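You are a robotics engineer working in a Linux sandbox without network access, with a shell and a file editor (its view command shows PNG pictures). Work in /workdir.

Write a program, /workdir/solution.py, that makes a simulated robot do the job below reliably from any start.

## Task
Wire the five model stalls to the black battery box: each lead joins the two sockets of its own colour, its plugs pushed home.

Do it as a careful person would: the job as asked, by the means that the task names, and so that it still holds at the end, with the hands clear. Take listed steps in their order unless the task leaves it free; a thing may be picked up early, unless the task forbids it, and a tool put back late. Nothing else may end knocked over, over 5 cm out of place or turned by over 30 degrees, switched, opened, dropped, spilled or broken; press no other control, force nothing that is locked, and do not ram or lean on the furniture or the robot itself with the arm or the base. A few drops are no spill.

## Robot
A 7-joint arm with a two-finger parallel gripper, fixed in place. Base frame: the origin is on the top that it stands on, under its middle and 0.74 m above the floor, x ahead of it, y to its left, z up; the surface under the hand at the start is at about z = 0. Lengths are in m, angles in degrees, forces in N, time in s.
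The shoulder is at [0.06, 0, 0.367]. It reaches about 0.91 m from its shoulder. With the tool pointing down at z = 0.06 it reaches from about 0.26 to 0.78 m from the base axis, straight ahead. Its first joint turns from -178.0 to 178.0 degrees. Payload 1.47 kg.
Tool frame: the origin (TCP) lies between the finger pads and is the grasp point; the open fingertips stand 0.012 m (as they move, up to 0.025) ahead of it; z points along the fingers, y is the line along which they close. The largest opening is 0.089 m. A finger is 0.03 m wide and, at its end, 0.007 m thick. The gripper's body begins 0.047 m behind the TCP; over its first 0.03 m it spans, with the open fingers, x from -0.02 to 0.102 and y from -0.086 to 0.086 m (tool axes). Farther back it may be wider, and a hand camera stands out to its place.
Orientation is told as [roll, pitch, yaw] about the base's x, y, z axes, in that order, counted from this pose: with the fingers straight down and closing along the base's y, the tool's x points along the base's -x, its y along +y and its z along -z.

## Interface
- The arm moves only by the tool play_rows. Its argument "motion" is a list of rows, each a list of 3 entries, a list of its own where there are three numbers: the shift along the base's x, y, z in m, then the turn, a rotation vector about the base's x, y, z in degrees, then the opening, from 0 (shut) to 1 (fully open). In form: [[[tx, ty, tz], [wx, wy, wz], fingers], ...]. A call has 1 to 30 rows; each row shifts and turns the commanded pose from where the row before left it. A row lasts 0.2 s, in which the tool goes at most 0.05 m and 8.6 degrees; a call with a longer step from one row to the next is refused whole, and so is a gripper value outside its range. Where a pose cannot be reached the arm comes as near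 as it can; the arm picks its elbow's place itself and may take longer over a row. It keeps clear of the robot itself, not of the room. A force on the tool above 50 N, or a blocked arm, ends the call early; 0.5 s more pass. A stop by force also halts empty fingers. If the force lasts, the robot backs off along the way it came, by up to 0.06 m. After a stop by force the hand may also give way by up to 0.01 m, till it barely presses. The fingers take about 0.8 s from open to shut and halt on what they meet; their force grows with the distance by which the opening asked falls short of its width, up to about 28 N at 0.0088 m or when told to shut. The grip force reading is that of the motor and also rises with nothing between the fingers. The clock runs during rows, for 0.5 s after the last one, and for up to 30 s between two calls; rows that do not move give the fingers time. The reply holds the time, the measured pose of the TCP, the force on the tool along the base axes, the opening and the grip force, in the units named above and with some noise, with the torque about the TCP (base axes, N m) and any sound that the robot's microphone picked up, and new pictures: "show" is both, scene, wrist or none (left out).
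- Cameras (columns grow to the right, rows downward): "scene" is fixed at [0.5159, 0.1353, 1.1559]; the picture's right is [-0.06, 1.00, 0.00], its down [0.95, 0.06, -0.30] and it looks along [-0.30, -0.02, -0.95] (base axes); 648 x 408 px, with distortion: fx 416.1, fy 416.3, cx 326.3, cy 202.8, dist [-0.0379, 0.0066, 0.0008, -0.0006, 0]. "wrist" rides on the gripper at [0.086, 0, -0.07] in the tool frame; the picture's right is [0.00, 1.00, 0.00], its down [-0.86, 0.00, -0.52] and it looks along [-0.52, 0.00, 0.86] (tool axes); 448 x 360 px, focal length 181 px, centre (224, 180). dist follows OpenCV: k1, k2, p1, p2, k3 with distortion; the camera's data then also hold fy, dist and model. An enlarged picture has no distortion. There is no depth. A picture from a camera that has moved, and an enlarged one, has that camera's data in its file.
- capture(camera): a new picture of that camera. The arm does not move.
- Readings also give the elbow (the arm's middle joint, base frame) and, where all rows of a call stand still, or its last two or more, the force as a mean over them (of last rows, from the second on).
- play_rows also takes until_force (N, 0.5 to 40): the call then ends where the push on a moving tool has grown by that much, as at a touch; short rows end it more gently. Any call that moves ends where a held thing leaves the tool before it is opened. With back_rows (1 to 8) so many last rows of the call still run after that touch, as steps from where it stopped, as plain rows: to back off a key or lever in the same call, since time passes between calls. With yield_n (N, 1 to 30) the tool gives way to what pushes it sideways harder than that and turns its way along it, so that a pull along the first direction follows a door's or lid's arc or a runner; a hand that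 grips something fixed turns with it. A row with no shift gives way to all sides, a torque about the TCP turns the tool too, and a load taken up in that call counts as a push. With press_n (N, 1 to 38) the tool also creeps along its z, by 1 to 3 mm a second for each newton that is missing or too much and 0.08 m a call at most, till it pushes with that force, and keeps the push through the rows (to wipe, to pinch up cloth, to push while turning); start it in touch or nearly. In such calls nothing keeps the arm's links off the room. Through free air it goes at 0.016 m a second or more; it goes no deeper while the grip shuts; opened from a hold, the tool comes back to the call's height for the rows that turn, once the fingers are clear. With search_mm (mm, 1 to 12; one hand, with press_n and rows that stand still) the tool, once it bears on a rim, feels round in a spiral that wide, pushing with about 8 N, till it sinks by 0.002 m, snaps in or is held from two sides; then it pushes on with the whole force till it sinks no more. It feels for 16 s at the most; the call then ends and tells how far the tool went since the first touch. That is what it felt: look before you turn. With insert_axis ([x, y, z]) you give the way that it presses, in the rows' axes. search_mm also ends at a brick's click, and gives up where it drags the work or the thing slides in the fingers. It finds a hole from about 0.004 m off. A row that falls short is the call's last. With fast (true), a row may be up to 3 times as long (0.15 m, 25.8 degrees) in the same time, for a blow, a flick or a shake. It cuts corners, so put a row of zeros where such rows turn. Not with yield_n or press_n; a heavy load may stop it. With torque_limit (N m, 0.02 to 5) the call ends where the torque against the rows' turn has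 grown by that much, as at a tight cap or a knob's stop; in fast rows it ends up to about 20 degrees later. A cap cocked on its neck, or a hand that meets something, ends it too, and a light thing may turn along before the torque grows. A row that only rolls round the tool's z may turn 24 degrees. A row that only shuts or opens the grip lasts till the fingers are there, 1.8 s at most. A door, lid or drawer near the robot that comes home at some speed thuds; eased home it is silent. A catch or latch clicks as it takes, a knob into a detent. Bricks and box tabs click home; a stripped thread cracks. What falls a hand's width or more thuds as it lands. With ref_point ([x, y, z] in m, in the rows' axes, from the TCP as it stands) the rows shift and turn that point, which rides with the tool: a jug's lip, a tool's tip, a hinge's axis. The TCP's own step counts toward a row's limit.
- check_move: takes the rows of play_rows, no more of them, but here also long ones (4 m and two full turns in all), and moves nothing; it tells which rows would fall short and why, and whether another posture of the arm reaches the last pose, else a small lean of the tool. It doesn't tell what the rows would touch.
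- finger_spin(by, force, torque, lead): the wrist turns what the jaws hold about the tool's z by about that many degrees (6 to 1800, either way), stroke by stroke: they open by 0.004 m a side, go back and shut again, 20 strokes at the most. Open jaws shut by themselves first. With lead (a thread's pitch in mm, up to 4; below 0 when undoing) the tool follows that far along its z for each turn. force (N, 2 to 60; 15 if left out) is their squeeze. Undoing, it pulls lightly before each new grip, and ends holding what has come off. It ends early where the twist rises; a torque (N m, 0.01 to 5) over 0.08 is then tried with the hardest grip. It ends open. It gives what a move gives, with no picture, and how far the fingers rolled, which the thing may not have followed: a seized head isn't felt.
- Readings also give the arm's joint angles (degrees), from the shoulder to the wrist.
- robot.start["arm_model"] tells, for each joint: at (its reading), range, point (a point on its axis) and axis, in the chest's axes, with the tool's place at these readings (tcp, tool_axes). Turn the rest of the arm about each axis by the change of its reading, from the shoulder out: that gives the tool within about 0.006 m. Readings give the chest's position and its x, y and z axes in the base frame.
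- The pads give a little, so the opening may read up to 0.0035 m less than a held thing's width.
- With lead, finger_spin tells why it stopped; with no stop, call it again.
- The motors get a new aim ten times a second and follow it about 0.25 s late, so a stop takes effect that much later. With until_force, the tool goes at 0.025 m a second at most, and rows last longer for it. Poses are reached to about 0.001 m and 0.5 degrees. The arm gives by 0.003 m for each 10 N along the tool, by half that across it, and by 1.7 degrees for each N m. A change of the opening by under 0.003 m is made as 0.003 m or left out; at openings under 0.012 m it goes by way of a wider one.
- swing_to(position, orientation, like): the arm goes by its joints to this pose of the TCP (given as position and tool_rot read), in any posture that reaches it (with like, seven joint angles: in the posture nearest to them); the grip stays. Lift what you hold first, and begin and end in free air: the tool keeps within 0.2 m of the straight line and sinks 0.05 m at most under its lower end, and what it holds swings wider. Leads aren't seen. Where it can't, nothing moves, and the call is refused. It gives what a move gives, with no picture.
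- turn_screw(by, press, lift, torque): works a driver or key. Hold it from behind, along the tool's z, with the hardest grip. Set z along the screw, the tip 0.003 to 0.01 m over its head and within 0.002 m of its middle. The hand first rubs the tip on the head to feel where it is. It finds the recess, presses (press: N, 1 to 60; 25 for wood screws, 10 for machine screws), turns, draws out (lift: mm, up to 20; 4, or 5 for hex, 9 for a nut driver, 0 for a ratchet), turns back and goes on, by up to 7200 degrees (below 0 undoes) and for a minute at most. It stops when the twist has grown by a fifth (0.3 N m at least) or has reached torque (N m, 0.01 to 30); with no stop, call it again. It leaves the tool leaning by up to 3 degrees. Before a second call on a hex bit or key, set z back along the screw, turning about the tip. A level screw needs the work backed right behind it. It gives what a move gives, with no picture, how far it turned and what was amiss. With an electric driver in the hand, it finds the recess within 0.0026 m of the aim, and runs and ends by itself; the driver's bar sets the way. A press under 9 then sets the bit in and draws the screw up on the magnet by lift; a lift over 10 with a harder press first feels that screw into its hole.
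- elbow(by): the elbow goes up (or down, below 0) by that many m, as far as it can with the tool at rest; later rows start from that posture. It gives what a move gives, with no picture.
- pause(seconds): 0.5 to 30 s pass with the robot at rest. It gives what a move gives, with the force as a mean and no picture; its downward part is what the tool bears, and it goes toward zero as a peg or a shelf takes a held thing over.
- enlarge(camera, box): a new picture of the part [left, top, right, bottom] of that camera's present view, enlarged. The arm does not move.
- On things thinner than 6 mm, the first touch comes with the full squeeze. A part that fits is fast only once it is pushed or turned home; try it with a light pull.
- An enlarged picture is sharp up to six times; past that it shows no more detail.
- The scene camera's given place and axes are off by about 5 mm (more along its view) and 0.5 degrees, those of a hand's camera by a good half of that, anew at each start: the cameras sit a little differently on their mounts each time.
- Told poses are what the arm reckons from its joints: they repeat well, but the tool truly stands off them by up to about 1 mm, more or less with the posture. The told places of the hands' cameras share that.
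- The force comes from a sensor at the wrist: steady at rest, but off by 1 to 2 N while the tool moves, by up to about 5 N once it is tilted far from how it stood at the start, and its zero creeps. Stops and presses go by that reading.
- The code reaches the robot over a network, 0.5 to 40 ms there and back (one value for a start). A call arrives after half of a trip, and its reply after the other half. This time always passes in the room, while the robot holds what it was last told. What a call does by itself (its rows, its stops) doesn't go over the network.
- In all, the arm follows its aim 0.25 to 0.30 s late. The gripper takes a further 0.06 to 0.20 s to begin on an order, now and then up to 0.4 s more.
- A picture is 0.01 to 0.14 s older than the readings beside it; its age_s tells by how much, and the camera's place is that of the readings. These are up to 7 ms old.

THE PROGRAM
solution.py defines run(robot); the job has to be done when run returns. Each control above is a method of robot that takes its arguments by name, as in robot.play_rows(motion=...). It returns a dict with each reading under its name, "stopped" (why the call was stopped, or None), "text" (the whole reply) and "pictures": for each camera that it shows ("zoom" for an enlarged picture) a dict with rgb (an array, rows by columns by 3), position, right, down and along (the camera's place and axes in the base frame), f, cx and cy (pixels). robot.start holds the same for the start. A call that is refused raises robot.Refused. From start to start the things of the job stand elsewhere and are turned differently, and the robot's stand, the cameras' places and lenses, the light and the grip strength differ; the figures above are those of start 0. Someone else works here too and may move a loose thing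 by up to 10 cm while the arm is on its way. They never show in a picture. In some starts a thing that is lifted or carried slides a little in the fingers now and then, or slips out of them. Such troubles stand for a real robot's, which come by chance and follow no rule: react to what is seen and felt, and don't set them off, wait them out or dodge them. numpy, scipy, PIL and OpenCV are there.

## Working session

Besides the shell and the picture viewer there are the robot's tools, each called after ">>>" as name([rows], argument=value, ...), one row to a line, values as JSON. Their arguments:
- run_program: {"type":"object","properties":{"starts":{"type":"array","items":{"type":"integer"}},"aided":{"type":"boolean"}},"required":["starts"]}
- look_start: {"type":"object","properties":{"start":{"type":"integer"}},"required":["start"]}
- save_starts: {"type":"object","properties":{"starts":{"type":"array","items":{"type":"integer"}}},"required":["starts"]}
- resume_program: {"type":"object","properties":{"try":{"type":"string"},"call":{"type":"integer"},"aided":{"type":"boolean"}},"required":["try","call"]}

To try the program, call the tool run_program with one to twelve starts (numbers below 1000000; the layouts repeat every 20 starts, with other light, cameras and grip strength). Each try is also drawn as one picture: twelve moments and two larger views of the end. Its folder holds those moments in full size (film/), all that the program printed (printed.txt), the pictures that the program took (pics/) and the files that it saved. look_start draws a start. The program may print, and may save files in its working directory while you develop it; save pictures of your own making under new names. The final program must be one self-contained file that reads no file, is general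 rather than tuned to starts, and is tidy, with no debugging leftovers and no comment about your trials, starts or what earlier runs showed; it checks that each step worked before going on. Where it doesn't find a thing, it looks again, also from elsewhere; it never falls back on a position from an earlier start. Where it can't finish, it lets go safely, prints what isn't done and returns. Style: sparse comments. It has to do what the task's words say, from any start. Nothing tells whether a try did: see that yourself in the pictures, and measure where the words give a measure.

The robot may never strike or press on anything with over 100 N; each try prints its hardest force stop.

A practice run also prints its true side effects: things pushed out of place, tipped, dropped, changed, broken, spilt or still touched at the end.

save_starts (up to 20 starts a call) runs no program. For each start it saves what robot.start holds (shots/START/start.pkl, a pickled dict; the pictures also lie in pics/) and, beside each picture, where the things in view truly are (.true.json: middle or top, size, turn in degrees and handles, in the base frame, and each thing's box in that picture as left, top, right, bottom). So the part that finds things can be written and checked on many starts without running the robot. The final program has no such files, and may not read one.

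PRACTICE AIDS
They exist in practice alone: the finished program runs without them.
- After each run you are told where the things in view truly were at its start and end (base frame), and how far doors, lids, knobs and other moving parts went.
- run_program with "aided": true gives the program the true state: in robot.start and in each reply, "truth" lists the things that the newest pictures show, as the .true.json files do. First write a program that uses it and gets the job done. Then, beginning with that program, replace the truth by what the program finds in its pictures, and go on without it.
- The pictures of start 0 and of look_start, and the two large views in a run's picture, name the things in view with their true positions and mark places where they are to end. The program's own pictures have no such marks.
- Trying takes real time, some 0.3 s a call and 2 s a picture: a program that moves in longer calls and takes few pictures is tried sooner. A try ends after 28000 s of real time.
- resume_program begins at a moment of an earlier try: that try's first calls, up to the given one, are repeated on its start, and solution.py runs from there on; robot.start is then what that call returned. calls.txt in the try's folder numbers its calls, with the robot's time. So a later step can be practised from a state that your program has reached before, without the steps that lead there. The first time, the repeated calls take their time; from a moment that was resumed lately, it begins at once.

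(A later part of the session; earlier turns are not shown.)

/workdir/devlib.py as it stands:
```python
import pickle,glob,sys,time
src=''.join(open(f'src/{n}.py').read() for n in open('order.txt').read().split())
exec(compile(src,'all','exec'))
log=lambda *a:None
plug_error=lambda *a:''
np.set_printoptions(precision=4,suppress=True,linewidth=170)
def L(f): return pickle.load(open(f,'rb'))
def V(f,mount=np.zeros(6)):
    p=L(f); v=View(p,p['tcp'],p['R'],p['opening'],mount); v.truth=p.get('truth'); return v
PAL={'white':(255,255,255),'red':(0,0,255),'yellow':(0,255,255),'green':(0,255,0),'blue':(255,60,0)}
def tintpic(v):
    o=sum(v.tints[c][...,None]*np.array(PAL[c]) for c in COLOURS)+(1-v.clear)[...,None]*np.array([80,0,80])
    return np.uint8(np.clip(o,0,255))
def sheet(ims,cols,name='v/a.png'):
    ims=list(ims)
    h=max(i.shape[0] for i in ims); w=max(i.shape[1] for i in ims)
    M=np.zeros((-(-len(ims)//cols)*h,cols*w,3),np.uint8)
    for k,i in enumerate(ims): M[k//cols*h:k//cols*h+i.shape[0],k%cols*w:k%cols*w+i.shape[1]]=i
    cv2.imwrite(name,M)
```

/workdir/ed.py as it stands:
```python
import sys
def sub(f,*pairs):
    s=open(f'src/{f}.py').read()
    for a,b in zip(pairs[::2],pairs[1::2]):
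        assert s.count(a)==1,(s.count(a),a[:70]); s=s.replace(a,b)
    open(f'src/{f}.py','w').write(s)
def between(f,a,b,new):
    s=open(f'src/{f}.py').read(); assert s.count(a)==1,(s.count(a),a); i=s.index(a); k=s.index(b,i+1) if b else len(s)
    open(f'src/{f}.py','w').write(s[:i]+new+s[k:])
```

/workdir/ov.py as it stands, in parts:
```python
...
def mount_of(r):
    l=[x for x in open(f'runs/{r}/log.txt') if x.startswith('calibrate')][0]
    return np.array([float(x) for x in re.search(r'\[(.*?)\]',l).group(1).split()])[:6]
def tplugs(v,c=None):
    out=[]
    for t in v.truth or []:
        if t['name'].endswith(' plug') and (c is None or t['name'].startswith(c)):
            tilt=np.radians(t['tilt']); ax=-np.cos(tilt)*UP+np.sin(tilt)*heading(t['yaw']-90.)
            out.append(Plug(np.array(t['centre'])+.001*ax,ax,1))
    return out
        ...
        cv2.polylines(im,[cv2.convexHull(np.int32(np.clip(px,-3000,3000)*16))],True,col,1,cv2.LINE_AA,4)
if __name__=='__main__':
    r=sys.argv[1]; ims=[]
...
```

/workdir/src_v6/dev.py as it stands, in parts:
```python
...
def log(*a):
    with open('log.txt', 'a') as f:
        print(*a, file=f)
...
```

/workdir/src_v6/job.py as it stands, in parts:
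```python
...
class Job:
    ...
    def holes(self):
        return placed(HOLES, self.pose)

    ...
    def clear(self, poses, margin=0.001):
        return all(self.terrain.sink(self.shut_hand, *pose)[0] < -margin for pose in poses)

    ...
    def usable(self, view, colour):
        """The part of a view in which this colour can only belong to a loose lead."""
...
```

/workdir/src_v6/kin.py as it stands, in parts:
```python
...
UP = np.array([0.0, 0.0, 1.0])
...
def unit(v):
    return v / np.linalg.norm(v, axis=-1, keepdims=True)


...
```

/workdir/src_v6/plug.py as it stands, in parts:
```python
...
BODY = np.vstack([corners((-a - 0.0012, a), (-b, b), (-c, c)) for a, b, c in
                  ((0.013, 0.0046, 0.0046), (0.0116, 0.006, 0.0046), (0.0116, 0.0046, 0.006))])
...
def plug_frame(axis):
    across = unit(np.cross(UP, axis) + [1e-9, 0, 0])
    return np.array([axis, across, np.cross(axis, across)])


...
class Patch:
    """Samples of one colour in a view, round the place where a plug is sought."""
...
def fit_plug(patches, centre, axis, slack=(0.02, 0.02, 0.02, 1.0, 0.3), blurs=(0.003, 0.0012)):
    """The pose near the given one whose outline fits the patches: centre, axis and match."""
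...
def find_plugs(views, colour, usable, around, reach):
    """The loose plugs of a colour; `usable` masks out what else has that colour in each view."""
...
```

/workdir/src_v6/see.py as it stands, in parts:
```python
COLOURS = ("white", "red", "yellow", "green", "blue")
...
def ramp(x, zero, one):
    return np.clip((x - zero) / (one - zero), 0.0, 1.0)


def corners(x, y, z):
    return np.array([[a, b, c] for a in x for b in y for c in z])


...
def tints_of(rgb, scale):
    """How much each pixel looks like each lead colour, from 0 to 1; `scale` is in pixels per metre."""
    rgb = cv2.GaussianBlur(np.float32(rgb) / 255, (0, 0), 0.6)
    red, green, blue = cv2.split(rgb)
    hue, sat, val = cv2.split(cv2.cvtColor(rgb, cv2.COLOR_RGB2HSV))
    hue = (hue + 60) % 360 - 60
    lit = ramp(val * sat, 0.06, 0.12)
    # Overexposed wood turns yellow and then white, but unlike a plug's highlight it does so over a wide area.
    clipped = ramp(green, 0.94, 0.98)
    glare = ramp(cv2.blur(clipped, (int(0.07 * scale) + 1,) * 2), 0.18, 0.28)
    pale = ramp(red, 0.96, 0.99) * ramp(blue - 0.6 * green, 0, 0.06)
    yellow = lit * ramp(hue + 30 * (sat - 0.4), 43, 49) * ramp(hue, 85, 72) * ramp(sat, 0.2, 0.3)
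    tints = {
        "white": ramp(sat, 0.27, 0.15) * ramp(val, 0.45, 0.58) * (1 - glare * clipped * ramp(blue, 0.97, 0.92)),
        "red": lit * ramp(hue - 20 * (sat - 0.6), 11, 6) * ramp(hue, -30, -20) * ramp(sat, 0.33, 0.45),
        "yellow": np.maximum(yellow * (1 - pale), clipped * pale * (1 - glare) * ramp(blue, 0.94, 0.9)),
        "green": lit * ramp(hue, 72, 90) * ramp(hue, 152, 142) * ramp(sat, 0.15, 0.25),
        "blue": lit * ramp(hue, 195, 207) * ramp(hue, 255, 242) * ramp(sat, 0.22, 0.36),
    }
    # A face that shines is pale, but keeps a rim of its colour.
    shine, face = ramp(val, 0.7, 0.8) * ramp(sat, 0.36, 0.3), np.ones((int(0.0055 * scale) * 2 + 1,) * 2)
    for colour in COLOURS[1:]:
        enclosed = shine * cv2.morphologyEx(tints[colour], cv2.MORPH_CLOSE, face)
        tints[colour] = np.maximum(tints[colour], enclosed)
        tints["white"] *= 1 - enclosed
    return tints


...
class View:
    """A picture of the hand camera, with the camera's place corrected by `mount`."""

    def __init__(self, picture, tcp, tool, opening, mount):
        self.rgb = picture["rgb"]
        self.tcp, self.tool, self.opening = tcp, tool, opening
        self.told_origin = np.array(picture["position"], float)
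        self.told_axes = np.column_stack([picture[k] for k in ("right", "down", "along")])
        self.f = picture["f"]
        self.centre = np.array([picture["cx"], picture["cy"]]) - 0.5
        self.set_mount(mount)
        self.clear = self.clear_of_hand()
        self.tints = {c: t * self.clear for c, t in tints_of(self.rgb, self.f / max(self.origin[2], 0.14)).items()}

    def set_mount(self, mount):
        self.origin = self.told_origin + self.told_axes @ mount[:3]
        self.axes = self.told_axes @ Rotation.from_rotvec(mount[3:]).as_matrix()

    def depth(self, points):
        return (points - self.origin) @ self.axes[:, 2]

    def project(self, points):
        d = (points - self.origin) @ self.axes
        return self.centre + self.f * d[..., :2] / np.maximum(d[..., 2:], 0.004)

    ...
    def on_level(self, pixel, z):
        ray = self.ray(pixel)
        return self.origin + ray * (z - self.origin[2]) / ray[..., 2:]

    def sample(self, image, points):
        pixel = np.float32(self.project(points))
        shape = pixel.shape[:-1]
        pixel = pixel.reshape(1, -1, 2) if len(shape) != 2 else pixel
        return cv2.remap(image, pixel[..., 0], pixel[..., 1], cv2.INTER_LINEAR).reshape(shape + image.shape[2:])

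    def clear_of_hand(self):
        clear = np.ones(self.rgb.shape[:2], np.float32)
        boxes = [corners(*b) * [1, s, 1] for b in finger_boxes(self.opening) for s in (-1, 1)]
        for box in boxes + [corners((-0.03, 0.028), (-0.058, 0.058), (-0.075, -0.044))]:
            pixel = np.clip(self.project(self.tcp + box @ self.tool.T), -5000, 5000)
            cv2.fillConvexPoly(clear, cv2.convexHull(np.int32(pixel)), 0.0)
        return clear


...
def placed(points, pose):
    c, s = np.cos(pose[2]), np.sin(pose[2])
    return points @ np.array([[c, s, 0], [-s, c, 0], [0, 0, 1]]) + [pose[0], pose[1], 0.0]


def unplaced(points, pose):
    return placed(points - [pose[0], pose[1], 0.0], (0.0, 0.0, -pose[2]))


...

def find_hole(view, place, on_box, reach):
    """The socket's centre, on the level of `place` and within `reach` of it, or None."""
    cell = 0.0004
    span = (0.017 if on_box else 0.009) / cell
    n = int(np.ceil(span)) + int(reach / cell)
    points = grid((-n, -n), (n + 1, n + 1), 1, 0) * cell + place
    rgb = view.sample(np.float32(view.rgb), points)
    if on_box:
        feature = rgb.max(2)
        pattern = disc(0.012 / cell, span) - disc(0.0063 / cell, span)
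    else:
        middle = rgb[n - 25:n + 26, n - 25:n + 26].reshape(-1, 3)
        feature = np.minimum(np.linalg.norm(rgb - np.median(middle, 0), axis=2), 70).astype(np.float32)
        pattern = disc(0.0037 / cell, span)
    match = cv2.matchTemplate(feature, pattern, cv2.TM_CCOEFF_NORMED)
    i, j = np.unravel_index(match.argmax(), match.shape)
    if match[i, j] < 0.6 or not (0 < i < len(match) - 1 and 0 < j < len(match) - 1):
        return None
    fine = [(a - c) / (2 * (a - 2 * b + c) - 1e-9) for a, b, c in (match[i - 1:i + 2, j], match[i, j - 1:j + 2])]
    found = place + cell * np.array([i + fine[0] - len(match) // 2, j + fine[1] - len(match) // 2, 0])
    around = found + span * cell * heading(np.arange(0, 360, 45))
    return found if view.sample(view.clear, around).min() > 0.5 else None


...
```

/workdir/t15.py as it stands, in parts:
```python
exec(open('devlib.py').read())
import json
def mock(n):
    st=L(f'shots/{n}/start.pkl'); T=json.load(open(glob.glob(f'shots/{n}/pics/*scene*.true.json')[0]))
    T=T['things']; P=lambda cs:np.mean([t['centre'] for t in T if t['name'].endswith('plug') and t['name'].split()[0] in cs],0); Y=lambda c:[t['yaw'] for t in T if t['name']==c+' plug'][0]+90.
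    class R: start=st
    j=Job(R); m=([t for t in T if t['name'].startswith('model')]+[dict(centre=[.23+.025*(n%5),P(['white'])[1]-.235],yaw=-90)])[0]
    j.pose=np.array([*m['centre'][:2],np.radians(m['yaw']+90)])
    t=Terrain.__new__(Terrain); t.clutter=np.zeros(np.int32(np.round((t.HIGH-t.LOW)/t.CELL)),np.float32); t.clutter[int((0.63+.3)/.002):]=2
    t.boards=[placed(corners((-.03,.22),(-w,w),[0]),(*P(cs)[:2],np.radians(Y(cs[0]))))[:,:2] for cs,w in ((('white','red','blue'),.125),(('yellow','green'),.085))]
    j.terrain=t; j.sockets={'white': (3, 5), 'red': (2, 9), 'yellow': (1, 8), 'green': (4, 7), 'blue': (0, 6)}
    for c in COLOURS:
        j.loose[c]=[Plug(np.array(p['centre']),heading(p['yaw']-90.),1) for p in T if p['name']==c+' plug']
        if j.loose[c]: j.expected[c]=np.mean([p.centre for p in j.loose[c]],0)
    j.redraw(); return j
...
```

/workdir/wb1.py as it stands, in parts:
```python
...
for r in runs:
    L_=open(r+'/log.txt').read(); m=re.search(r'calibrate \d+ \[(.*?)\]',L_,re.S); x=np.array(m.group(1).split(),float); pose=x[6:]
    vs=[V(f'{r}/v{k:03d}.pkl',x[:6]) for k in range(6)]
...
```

View /workdir/v/a.png

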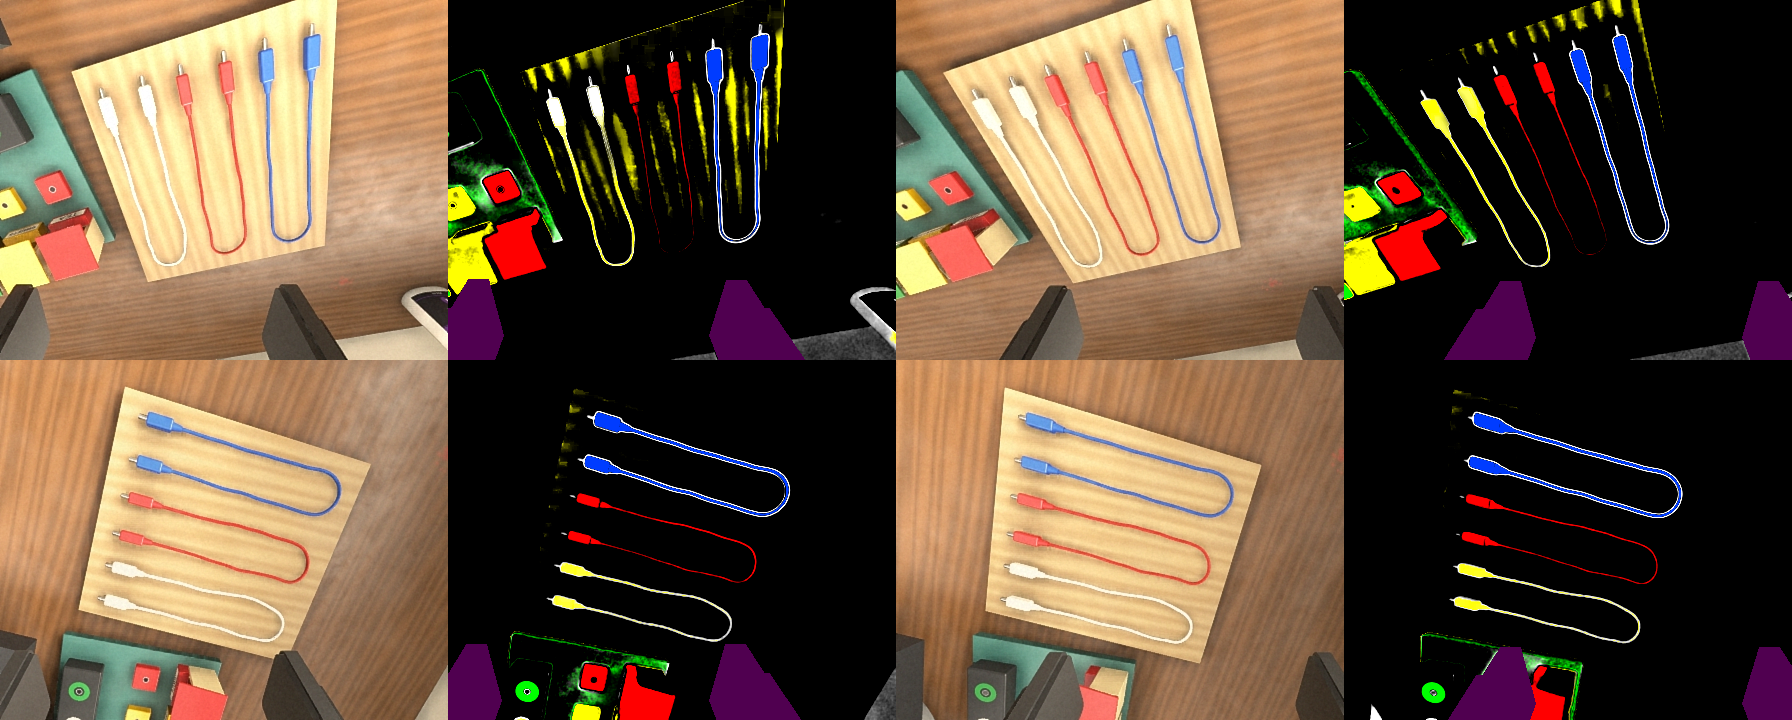

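```bash
cd /workdir && cat > wb2.py <<'E'
exec(open('ov.py').read().split("\nif __"+"name__")[0])
runs=[r for r in sorted(glob.glob('runs/02[1-4]_*'))]
D=[]
for r in runs:
    try: m=mount_of(r)
    except Exception: continue
    for f in sorted(glob.glob(r+'/v*.pkl')):
        p=L(f)
        if 'tcp' not in p or p['f']>500 or p['f']<250 or p['rgb'].shape[1]!=448 or abs(p['position'][2])>0.6: continue
        v=V(f,m)
        for c in COLOURS:
            for pl in tplugs(v,c):
                if abs(pl.axis[2])>.3 or pl.centre[2]>.024: continue
                hull=cv2.convexHull(np.int32(np.clip(v.project(pl.centre+BODY*[.8,.55,.55]@plug_frame(pl.axis)),-3000,3000)))
                mk=np.zeros(v.clear.shape,np.uint8); cv2.fillConvexPoly(mk,hull,1)
                if mk.sum()<25 or v.clear[mk>0].min()<.5 or mk[0].any() or mk[-1].any() or mk[:,0].any() or mk[:,-1].any(): continue
                D.append((r[5:],f,c,pl,np.median(v.rgb[mk>0],0),{k:v.tints[k][mk>0].mean() for k in COLOURS}))
pickle.dump([(a,b,c,tuple(d),e,f) for a,b,c,d,e,f in D],open('v/pl.pkl','wb'))
print(len(D))
for c in COLOURS:
    d=[x for x in D if x[2]==c]; own=np.array([x[5][c] for x in d]); print(c,len(d),np.percentile(own,[1,5,25,50]).round(2))
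    for x in sorted(d,key=lambda x:x[5][c])[:7]: print('   ',x[0],x[1][-8:],x[4].astype(int),{k:round(float(t),2) for k,t in x[5].items() if t>.1})
y=np.array([x[4] for x in D if x[2]=='yellow']); print('yellow by B',y[np.argsort(-y[:,2])[:12]].astype(int).tolist())
w=np.array([x[4] for x in D if x[2]=='white']); print('white by B/G',w[np.argsort(w[:,2]/w[:,1])[:12]].astype(int).tolist())
E
python3 wb2.py
```

```text
0Traceback (most recent call last):
  File "/workdir/wb2.py", line 21, in <module>
    d=[x for x in D if x[2]==c]; own=np.array([x[5][c] for x in d]); print(c,len(d),np.percentile(own,[1,5,25,50]).round(2))
                                                                                    ~~~~~~~~~~~~~^^^^^^^^^^^^^^^^^
    return _quantile_unchecked(
        a, q, axis, out, overwrite_input, method, keepdims, weights)
    return _ureduce(a,
                    func=_quantile_ureduce_func,
    ...<5 lines>...
                    overwrite_input=overwrite_input,
                    method=method)
    r = func(a, **kwargs)
    result = _quantile(arr,
                       quantiles=q,
    ...<2 lines>...
                       out=out,
                       weights=wgt)
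    slices_having_nans = np.isnan(arr[-1, ...])
                                  ~~~^^^^^^^^^
IndexError: index -1 is out of bounds for axis 0 with size 0
```

```bash
cd /workdir && python3 -c "
exec(open('ov.py').read().split('\nif __'+'name__')[0])
for n in (0,6,14,20,22):
    p=L(f'runs/024_start4/v{n:03d}.pkl'); print(p['f'],p['rgb'].shape,p['position'],len(p['truth']))
"
```

```text
180.6 (360, 448, 3) [0.2803 0.1395 0.4296] 16
289.0 (360, 448, 3) [0.1955 0.4675 0.3398] 16
595.1 (360, 448, 3) [ 0.1993 -0.1817  0.1496] 16
361.3 (360, 448, 3) [ 0.396  -0.0794  0.3397] 16
451.6 (360, 448, 3) [ 0.3397 -0.2489  0.1372] 16
```

```bash
cd /workdir && sed -i 's/m=mount_of(r)/m=mount_of(r[5:])/' wb2.py && python3 wb2.py
```

```text
5787
white 1264 [0.01 0.2  0.82 0.98]
    023_start1 v468.pkl [96 95 95] {}
    023_start1 v471.pkl [93 92 91] {}
    023_start1 v482.pkl [184  44  36] {'red': 1.0}
    023_start1 v490.pkl [213  72  65] {'red': 0.66}
    023_start15 v439.pkl [71 97 93] {}
    023_start15 v440.pkl [ 66 103  97] {}
    023_start15 v443.pkl [75 93 90] {}
red 1180 [0.44 0.86 0.99 1.  ]
    024_start15 v068.pkl [246 251 255] {'white': 1.0}
    024_start15 v066.pkl [246 250 254] {'white': 0.79, 'red': 0.17}
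    024_start13 v021.pkl [255 160 147] {'red': 0.19}
    024_start13 v021.pkl [255 156 143] {'red': 0.24}
    024_start13 v018.pkl [250 152 139] {'red': 0.31}
    024_start13 v015.pkl [248 150 138] {'red': 0.33}
    021_start5 v088.pkl [243 173 166] {'red': 0.35}
yellow 1038 [0.   0.66 0.93 0.99]
    022_start7 v162.pkl [254 110 103] {'red': 0.86}
    022_start7 v163.pkl [244 104  98] {'red': 1.0}
    023_start1 v179.pkl [119 155 246] {'blue': 0.95}
    023_start1 v488.pkl [ 55 125  57] {'green': 1.0}
    023_start1 v491.pkl [54 56 56] {'white': 0.17}
    023_start1 v492.pkl [ 50 114  52] {'green': 1.0}
    023_start1 v493.pkl [ 48 112  50] {'green': 1.0}
green 962 [0.62 0.99 1.   1.  ]
    021_start12 v101.pkl [43 77 74] {'green': 0.38, 'blue': 0.41}
    022_start7 v097.pkl [123 135  62] {'yellow': 0.48, 'green': 0.42}
    024_start1 v116.pkl [ 98 144 106] {'green': 0.56, 'blue': 0.1}
    023_start15 v207.pkl [111 157 104] {'green': 0.57}
    024_start13 v101.pkl [167 188 126] {'green': 0.57}
    024_start11 v017.pkl [ 69 106  48] {'yellow': 0.4, 'green': 0.59}
    024_start1 v118.pkl [100 177 111] {'green': 0.6}
blue 1343 [0.04 0.7  1.   1.  ]
    023_start15 v359.pkl [254 255 255] {'white': 1.0}
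    023_start15 v364.pkl [234 239 244] {'white': 1.0}
    023_start15 v367.pkl [255 255 255] {'white': 1.0}
    023_start15 v370.pkl [229 234 239] {'white': 1.0}
    023_start15 v380.pkl [255 255 255] {'white': 1.0}
    023_start15 v386.pkl [238 243 248] {'white': 1.0}
    023_start15 v394.pkl [176  44  42] {'red': 0.99}
yellow by B [[254, 255, 254], [253, 254, 251], [253, 253, 251], [251, 251, 250], [119, 155, 246], [240, 240, 238], [95, 139, 236], [241, 239, 235], [255, 255, 233], [255, 255, 231], [255, 255, 214], [255, 255, 211]]
white by B/G [[160, 132, 48], [109, 101, 78], [82, 67, 54], [184, 44, 36], [85, 63, 54], [100, 100, 86], [210, 197, 174], [230, 213, 189], [87, 98, 87], [253, 244, 220], [213, 72, 65], [186, 176, 159]]
```

```bash
cd /workdir && cat > wb3.py <<'E'
exec(open('ov.py').read().split("\nif __"+"name__")[0])
D=L('v/pl.pkl')
y=[x for x in D if x[2]=='yellow' and x[4][0]>245 and x[4][2]>170 and x[4][2]<245]
y.sort(key=lambda x:-x[4][2]); ims=[]
w=[x for x in D if x[2]=='white' and x[4][1]>235]; w.sort(key=lambda x:x[4][2]/x[4][1])
rd=[x for x in D if x[2]=='red' and x[4][0]>230 and x[4][1]<200]; rd.sort(key=lambda x:x[5]['red'])
print(len(y),[int(x[4][2]) for x in y])
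for x in y[:12]+w[:6]+rd[:6]:
    v=V(x[1],mount_of(x[0])); c=np.int32(v.project(x[3][0])); n=int(.035*v.f/v.depth(x[3][0]))
    for im in (v.rgb[...,::-1],tintpic(v)):
        im=cv2.resize(cv2.getRectSubPix(np.ascontiguousarray(im),(2*n,2*n),tuple(map(float,c))),(180,180))
        ims.append(im)
    cv2.putText(ims[-2],x[0][2:3]+'/'+x[0][9:]+'/'+x[1][-7:-4]+' %d,%d,%d'%tuple(x[4]),(1,12),0,.38,(0,0,0),1)
sheet(ims,8)
E
python3 wb3.py
```

```text
136 [233, 231, 214, 211, 207, 206, 206, 206, 206, 205, 205, 204, 203, 203, 202, 202, 202, 201, 200, 199, 198, 198, 198, 197, 195, 195, 195, 194, 194, 194, 194, 194, 193, 192, 192, 192, 192, 191, 191, 191, 191, 191, 191, 190, 190, 190, 190, 190, 190, 190, 189, 189, 189, 189, 189, 189, 189, 188, 188, 188, 187, 187, 187, 187, 187, 187, 186, 186, 186, 186, 186, 186, 185, 185, 185, 185, 185, 184, 184, 183, 183, 183, 182, 182, 181, 181, 181, 181, 181, 181, 181, 181, 181, 180, 180, 180, 180, 180, 179, 179, 179, 179, 179, 178, 177, 177, 176, 176, 176, 176, 175, 175, 175, 175, 175, 174, 174, 174, 174, 174, 173, 173, 173, 173, 173, 173, 172, 172, 172, 171, 171, 171, 171, 171, 171, 170]
```

View /workdir/v/a.png

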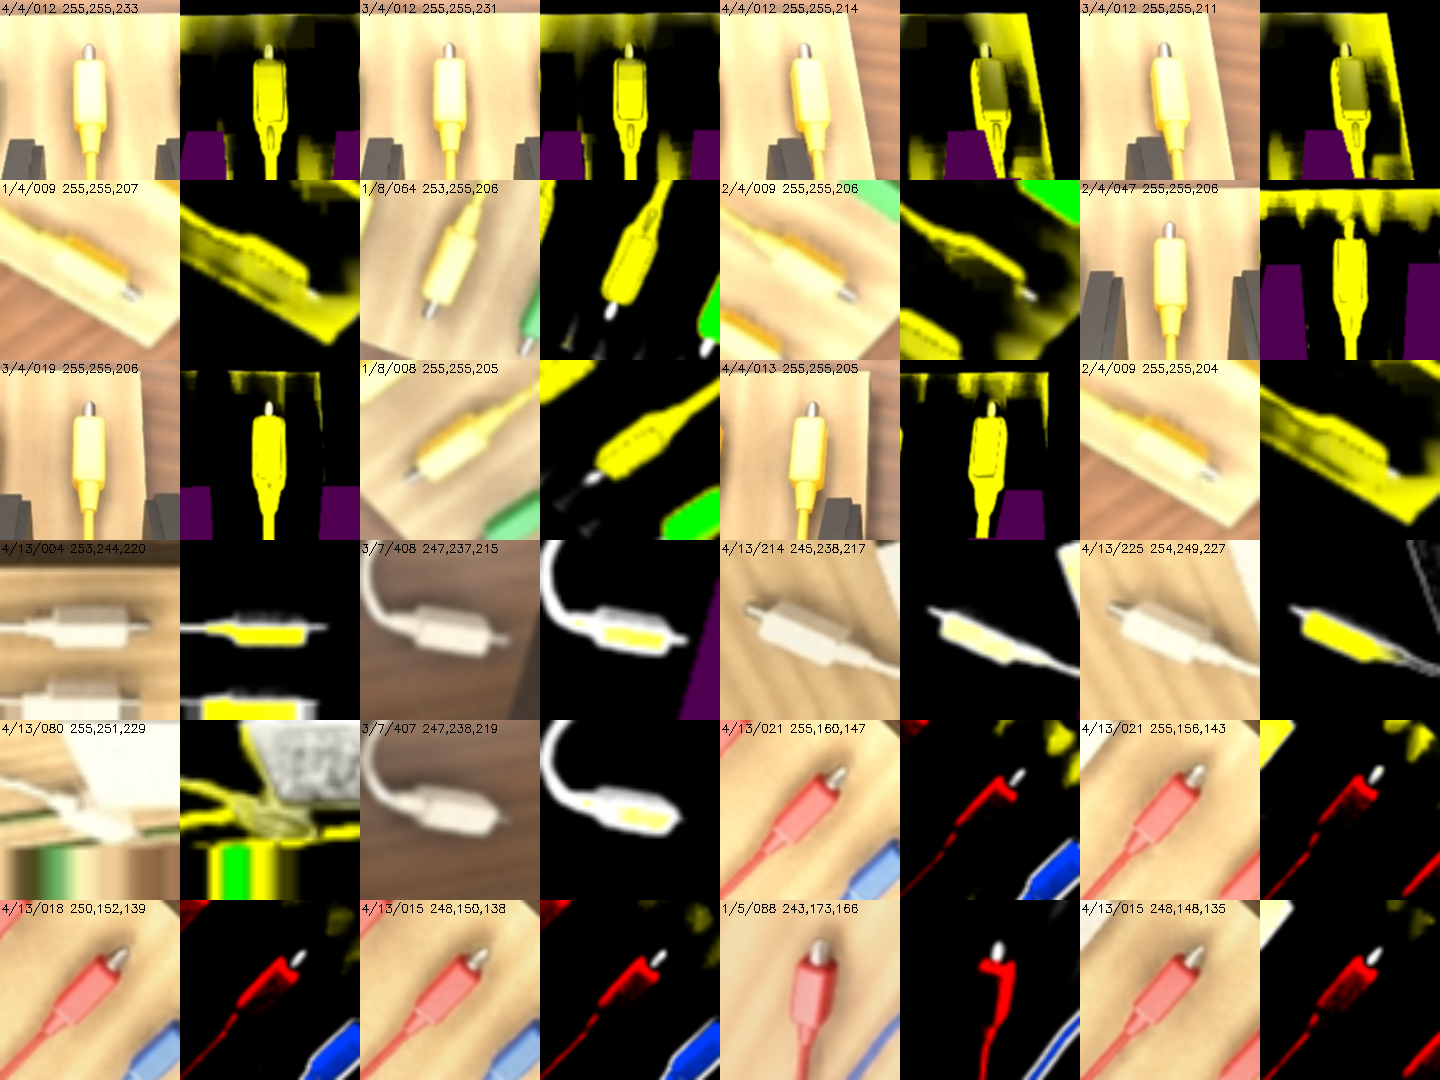

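>>> save_starts(starts=[900000,900001,900002,900003,900004,900005,900006,900007,900008,900009,900010,900011,900012,900013,900014,900015,900016,900017,900018,900019])

```text
shots/900000: start.pkl, pics/000_scene.true.json, pics/000_wrist.true.json
shots/900001: start.pkl, pics/000_scene.true.json, pics/000_wrist.true.json
shots/900002: start.pkl, pics/000_scene.true.json, pics/000_wrist.true.json
shots/900003: start.pkl, pics/000_scene.true.json, pics/000_wrist.true.json
shots/900004: start.pkl, pics/000_scene.true.json, pics/000_wrist.true.json
shots/900005: start.pkl, pics/000_scene.true.json, pics/000_wrist.true.json
shots/900006: start.pkl, pics/000_scene.true.json, pics/000_wrist.true.json
shots/900007: start.pkl, pics/000_scene.true.json, pics/000_wrist.true.json
shots/900008: start.pkl, pics/000_scene.true.json, pics/000_wrist.true.json
shots/900009: start.pkl, pics/000_scene.true.json, pics/000_wrist.true.json
shots/900010: start.pkl, pics/000_scene.true.json, pics/000_wrist.true.json
shots/900011: start.pkl, pics/000_scene.true.json, pics/000_wrist.true.json
shots/900012: start.pkl, pics/000_scene.true.json, pics/000_wrist.true.json
shots/900013: start.pkl, pics/000_scene.true.json, pics/000_wrist.true.json
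shots/900014: start.pkl, pics/000_scene.true.json, pics/000_wrist.true.json
shots/900015: start.pkl, pics/000_scene.true.json, pics/000_wrist.true.json
shots/900016: start.pkl, pics/000_scene.true.json, pics/000_wrist.true.json
shots/900017: start.pkl, pics/000_scene.true.json, pics/000_wrist.true.json
shots/900018: start.pkl, pics/000_scene.true.json, pics/000_wrist.true.json
shots/900019: start.pkl, pics/000_scene.true.json, pics/000_wrist.true.json
```

>>> save_starts(starts=[900020,900021,900022,900023,900024,900025,900026,900027,900028,900029,900030,900031,900032,900033,900034,900035,900036,900037,900038,900039])

```text
shots/900020: start.pkl, pics/000_scene.true.json, pics/000_wrist.true.json
shots/900021: start.pkl, pics/000_scene.true.json, pics/000_wrist.true.json
shots/900022: start.pkl, pics/000_scene.true.json, pics/000_wrist.true.json
shots/900023: start.pkl, pics/000_scene.true.json, pics/000_wrist.true.json
shots/900024: start.pkl, pics/000_scene.true.json, pics/000_wrist.true.json
shots/900025: start.pkl, pics/000_scene.true.json, pics/000_wrist.true.json
shots/900026: start.pkl, pics/000_scene.true.json, pics/000_wrist.true.json
shots/900027: start.pkl, pics/000_scene.true.json, pics/000_wrist.true.json
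shots/900028: start.pkl, pics/000_scene.true.json, pics/000_wrist.true.json
shots/900029: start.pkl, pics/000_scene.true.json, pics/000_wrist.true.json
shots/900030: start.pkl, pics/000_scene.true.json, pics/000_wrist.true.json
shots/900031: start.pkl, pics/000_scene.true.json, pics/000_wrist.true.json
shots/900032: start.pkl, pics/000_scene.true.json, pics/000_wrist.true.json
shots/900033: start.pkl, pics/000_scene.true.json, pics/000_wrist.true.json
shots/900034: start.pkl, pics/000_scene.true.json, pics/000_wrist.true.json
shots/900035: start.pkl, pics/000_scene.true.json, pics/000_wrist.true.json
shots/900036: start.pkl, pics/000_scene.true.json, pics/000_wrist.true.json
shots/900037: start.pkl, pics/000_scene.true.json, pics/000_wrist.true.json
shots/900038: start.pkl, pics/000_scene.true.json, pics/000_wrist.true.json
shots/900039: start.pkl, pics/000_scene.true.json, pics/000_wrist.true.json
```

```bash
cd /workdir && cat > wb4.py <<'E'
exec(open('devlib.py').read())
ims=[]
for n in range(900000,900040):
    st=L(f'shots/{n}/start.pkl'); im=st['pictures']['wrist']['rgb']
    b=np.median(im[335:355,150:300].reshape(-1,3),0)
    i=cv2.resize(im[...,::-1],(224,180),interpolation=cv2.INTER_AREA); cv2.putText(i,f'{n%100} {b[1]:.0f} {b[0]/b[1]:.2f} {b[2]/b[1]:.2f}',(50,176),0,.45,(0,0,0),1); ims.append(i)
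sheet(ims,8)
E
python3 wb4.py
```

```text
(no output)
```

View /workdir/v/a.png

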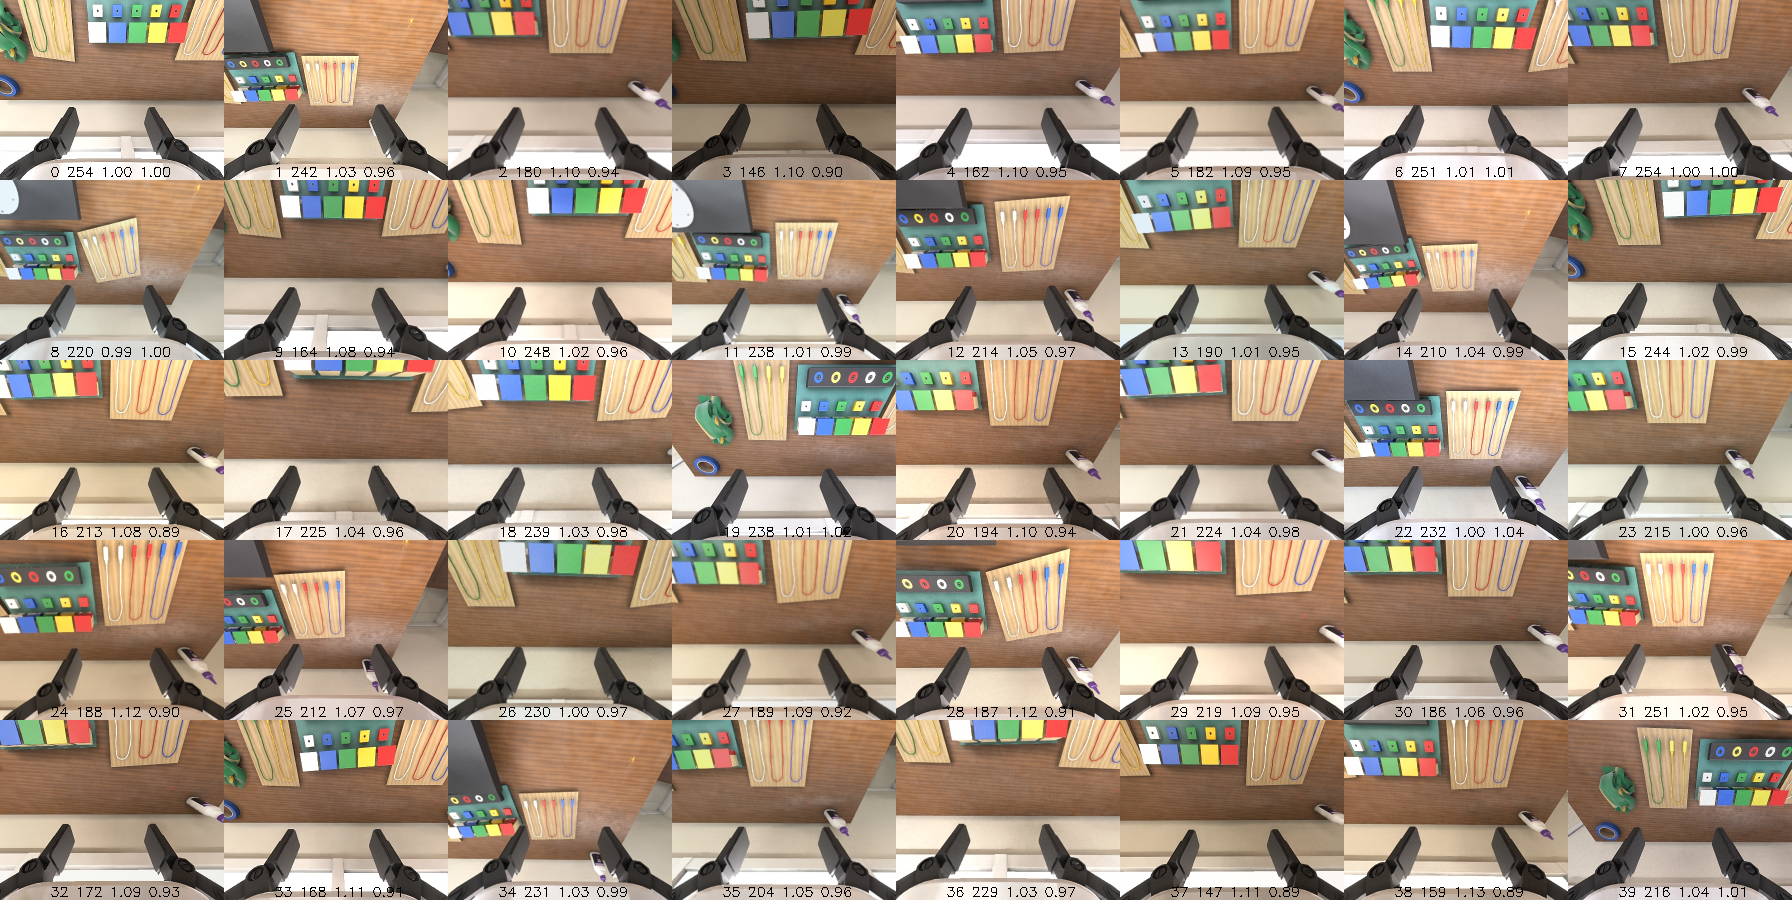

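```bash
cd /workdir && cat > wb5.py <<'E'
exec(open('ov.py').read().split("\nif __"+"name__")[0])
import os
NEW=hasattr(View,'set_cast')
def one(r):
    try: x=np.array(re.search(r'calibrate \d+ \[(.*?)\]',open(r+'/log.txt').read(),re.S).group(1).split(),float)
    except Exception: return []
    fs=sorted(glob.glob(r+'/v*.pkl'))[:(260 if '024' in r or '022' in r else 100)]
    j=Job.__new__(Job); j.pose=x[6:]; j.sockets={'white': (3, 5), 'red': (2, 9), 'yellow': (1, 8), 'green': (4, 7), 'blue': (0, 6)}
    cast=cast_of([V(f,x[:6]) for f in fs[:4]],j.pose) if NEW else None
    def W(f):
        v=V(f,x[:6])
        if NEW: v.set_cast(cast)
        return v
    P=[L(f) for f in fs]; out=[]; k=6
    while k<len(P)-1:
        a,b=P[k],P[k+1]; d=np.linalg.norm(np.array(a['position'])-b['position'])
        kind='stereo' if abs(d-.16)<.004 and 280<a['f']<370 else 'sight' if abs(d-.08)<.004 and 440<a['f']<460 else None
        if not kind or abs(a['f']-b['f'])>1 or a['rgb'].shape[1]!=448: k+=1; continue
        vs=[W(fs[k]),W(fs[k+1])]
        m=[t for t in vs[0].truth if t['name'].startswith('model')]
        if m and np.linalg.norm(m[0]['centre'][:2]-x[6:8])>.004: break
        H=j.holes(); j.seated={i for i in range(10) if any(np.linalg.norm(p.centre[:2]-H[i,:2])<.005 for p in tplugs(vs[0]))}
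        mid=np.mean([v.on_level(np.array([224.,180.]),.02) for v in vs],0)
        for c in COLOURS:
            T=[p for p in tplugs(vs[0],c) if p.centre[2]<.026 and abs(p.axis[2])<.4 and np.abs(unplaced(p.centre,j.pose)[1])>.18 and np.linalg.norm(p.centre-mid)<(.2 if kind=='stereo' else .012)
               and all(v.sample(v.clear,p.centre+np.outer([-.03,0,.025],p.axis)).min()>.9 for v in vs)]
            us=[j.usable(v,c) for v in vs]
            if kind=='stereo':
                F=find_plugs(vs,c,us,mid,.24); F=[p for p in F if np.linalg.norm(H+.018*UP-p.centre,axis=1).min()>.014]
                for p in F:
                    if all(np.linalg.norm(p.centre-t.centre)>.015 for v in vs for t in tplugs(v,c)): out.append((kind,c,'false',fs[k],p.centre.round(3),round(p.match,2)))
            else: F=[fit_plug([Patch(v,v.tints[c],u,t.centre) for v,u in zip(vs,us)],t.centre+[.002,-.001,0],unit(t.axis*[1,1,0]),blurs=(0.006,0.003,0.0012)) for t in T]
            for t in T:
                p=min(F,key=lambda p:np.linalg.norm(p.centre-t.centre),default=None)
                if p is None or np.linalg.norm(p.centre-t.centre)>.015: out.append((kind,c,'miss',fs[k]))
                else: out.append((kind,c,'ok',fs[k],np.linalg.norm((p.centre-t.centre)[:2])*1000,abs(p.centre-t.centre)[2]*1000,abs(np.degrees(np.arcsin(p.axis[2])-np.arcsin(t.axis[2]))),p.match))
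        k+=2
    return out
if __name__=='__main__':
    from multiprocessing import Pool
    R=sum(Pool(2).map(one,sorted(glob.glob('runs/02[124]_*')),1),[])
    for kind in ('stereo','sight'):
        for c in COLOURS:
            ok=np.array([x[4:] for x in R if x[:3]==(kind,c,'ok')])
            print(kind,c.ljust(6),len(ok),'miss',sum(x[:3]==(kind,c,'miss') for x in R),'false',sum(x[:3]==(kind,c,'false') for x in R),'xy',np.percentile(ok[:,0],[50,95]).round(1),'z',np.percentile(ok[:,1],[50,95]).round(1),'slope',np.percentile(ok[:,2],[50,95,100]).round(),'match',np.percentile(ok[:,3],[0,5,50]).round(2))
    print([ (x[1],x[2],x[3][5:-4].replace('_start','.'),*x[4:]) for x in R if x[2]!='ok'][:30])
E
time python3 wb5.py
```

```text
Still running in the background as job /tmp/bash_jobs.1000/8098340732b6 (pid 12175).
```

```bash
cd /workdir && cat > ch1.py <<'E'
exec(open('ed.py').read())
sub('see','''    """A picture of the hand camera, with the camera's place corrected by `mount`."""

    def __init__(self, picture, tcp, tool, opening, mount):
        self.rgb = picture["rgb"]
''','''    """A picture of the hand camera, with the camera's place corrected by `mount` and its colours by `cast`."""

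    def __init__(self, picture, tcp, tool, opening, mount, cast=(1, 1, 1)):
        self.raw = picture["rgb"]
''','''        self.clear = self.clear_of_hand()
        self.tints = {c: t * self.clear for c, t in tints_of(self.rgb, self.f / max(self.origin[2], 0.14)).items()}
''','''        self.clear = self.clear_of_hand()
        self.set_cast(cast)

    def set_cast(self, cast):
        # Overexposed parts show no cast, so the correction fades out toward full brightness.
        self.rgb = np.uint8(np.dstack([np.interp(self.raw[..., k], [0, 205, 255], [0.5, min(205 / c, 245), 255.5])
                                       for k, c in enumerate(cast)]))
        self.tints = {c: t * self.clear for c, t in tints_of(self.rgb, self.f / max(self.origin[2], 0.14)).items()}
''','clear = np.ones(self.rgb.shape[:2], np.float32)','clear = np.ones(self.raw.shape[:2], np.float32)',
'''def find_hole(view,''','''def cast_of(views, pose):
    """The light's colour, as red, green and blue over green, from the black top of the battery box."""
    points = placed(corners((-0.088, -0.052), np.linspace(-0.12, 0.12, 30), [0.042]), pose)
    samples = np.vstack([v.sample(np.float32(v.raw) + 1, points)[v.sample(v.clear, points) > 0.9] for v in views])
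    return np.median(samples / samples[:, 1:2], 0) / [1.03, 1, 1]


def find_hole(view,''',
'''    yellow = lit * ramp(hue + 30''','''    washed = ramp(green, 0.975, 0.995) * pale * (1 - glare) * ramp(blue, 0.94, 0.9)
    yellow = lit * ramp(hue + 30''',
'np.maximum(yellow * (1 - pale), clipped * pale * (1 - glare) * ramp(blue, 0.94, 0.9)),','np.maximum(yellow * (1 - pale), washed),',
'''ramp(hue, -30, -20) * ramp(sat, 0.33, 0.45),''','''ramp(hue, -30, -20)
        * ramp(sat + 0.15 * ramp(val, 0.75, 0.9), 0.33, 0.45),''')
E
python3 ch1.py; grep -n -B3 -A12 "#631\|# 631" runs/024_start11/log.txt | cut -c1-200; grep -n -B14 "stopped over the socket" runs/024_start11/log.txt | cut -c1-220
```

```text
912-PLAN [ 0.299 -0.137  0.03 ] 36 [-15.  63. -16.  91.  10. 101. 170.] 8.8
913-  # 629 swing  975.6 [0.3215, -0.1491, 0.2502] [ -7  37 -26  99   6 119 168] 0.0889 [0.3, 0.7, 0.5] g 0.0  
914-  # 630 play_  976.6 [0.3215, -0.1494, 0.2054] [ -8  43 -25  99   7 114 168] 0.024 [0.3, 0.4, 0.7] g 0.0  
915:  # 631 play_  977.9 [0.3799, -0.2112, 0.2064] [-15  57 -25  71   8 126 164] 0.024 [0.3, 0.7, 0.4] g 0.0  stopped in row 4: the arm was blocked; the commanded pose is now the measured one
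916-  # 632 play_  978.9 [0.3925, -0.2072, 0.2087] [-15  59 -25  68   9 128 166] 0.024 [0.4, 0.7, 0.5] g 0.1  stopped in row 3: the arm was blocked; the commanded pose is now the measured one
917-  # 633 play_  980.0 [0.3199, -0.1491, 0.205] [ -6  42 -27 100   8 113 167] 0.024 [0.2, 0.6, 0.5] g 0.1  
918-STUCK the hand was stopped over the blue plug
919-  # pic 131
920-  # 635 play_  981.0 [0.3201, -0.1492, 0.2051] [ -6  42 -27 100   8 113 167] 0.02 [0.4, 0.6, 0.5] g 0.0  
921-  # 636 play_ {'until_force': 3.5} 984.4 [0.378, -0.1805, 0.2285] [-11  51 -26  78   9 125 166] 0.02 [0.2, 0.7, 0.4] g 0.1  
922-  # pic 132
923-  # 638 play_ {'until_force': 3.5} 986.0 [0.3785, -0.1806, 0.2507] [-10  50 -27  78   8 128 166] 0.02 [0.3, 0.6, 0.4] g 0.1  
924-===== blue [0, 6] 986.0
925-  # 639 swing  989.8 [0.2836, -0.098, 0.27] [-110 -104   54  155   62  118  168] 0.02 [0.7, 1.2, 0.0] g 0.0  
926-  # 640 play_  991.3 [0.2493, -0.107, 0.2699] [-110 -103   51  160   57  116  163] 0.0889 [0.8, 1.1, 0.0] g 0.1  
927-  # pic 133
1148-  # 792 play_ {'until_force': 3.5} 1257.3 [0.2803, 0.0266, 0.162] [ 28  -5 -24 153   2  61   6] 0.0121 [0.8, 0.5, -0.1] g 14.2  
1149-  # 793 play_ {'until_force': 3.5} 1258.1 [0.2804, 0.0267, 0.1633] [ 28  -5 -24 153   1  62   6] 0.0121 [0.8, 0.4, 0.0] g 14.7  
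1150-  # 794 play_ {'until_force': 3.5} 1258.8 [0.2802, 0.0266, 0.1642] [ 28  -6 -24 153   1  62   6] 0.0121 [0.6, 0.4, -0.2] g 14.8  
1151-  # 795 play_ {'until_force': 3.5} 1260.5 [0.2538, 0.0183, 0.1635] [ 27 -11 -23 158  -4  61   6] 0.0121 [0.7, 0.3, 0.0] g 14.6  
1152-  # 796 play_ {'until_force': 3.5} 1262.2 [0.2269, 0.0096, 0.1632] [ 25 -18 -22 164  -9  61   5] 0.0121 [0.8, 0.5, 0.1] g 14.7  
1153-  # 797 play_ {'until_force': 3.5} 1264.0 [0.201, 0.0015, 0.1637] [ 24 -26 -21 170 -13  63   4] 0.0121 [0.9, 0.4, 0.0] g 15.8  
1154-  # 798 play_ {'until_force': 3.5} 1265.7 [0.1735, -0.0072, 0.163] [ 21 -36 -20 176 -17  66   2] 0.0121 [0.8, 0.6, -0.2] g 15.2  
1155-  # 799 play_  1266.8 [0.1734, -0.0072, 0.1629] [ 21 -36 -20 176 -17  66   2] 0.0121 [0.9, 0.5, -0.1] g 28.2  
1156-  # pic 161
1157-track [0] 1 [-0.3 -0.1 -0.6] merr[-0.1 -1.2] -0.2 at [0.25, 0.094]
1158-  # pic 162
1159-  HELD (15.7,1.0,32.2,27) near 0.58 0.58 true(14.5,0.3,32.9,28) tiperr 0.9 da -1 prior (15.8,0.5,31.9,26) near (15.7,1.0,32.2,27) far (15.5,1.0,32.5,28) lean -26 side 17 pic 162
1160-  # 802 play_  1268.7 [0.1706, 0.0076, 0.1604] [ 26 -33 -20 175 -14  65   4] 0.0121 [0.8, 0.4, 0.0] g 28.2  
1161-  # 803 play_  1271.5 [0.178, 0.0235, 0.1526] [ 28 -28 -18 174 -11  61   5] 0.0121 [0.4, 0.4, -0.3] g 28.4  
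1162:STUCK the hand was stopped over the socket
```

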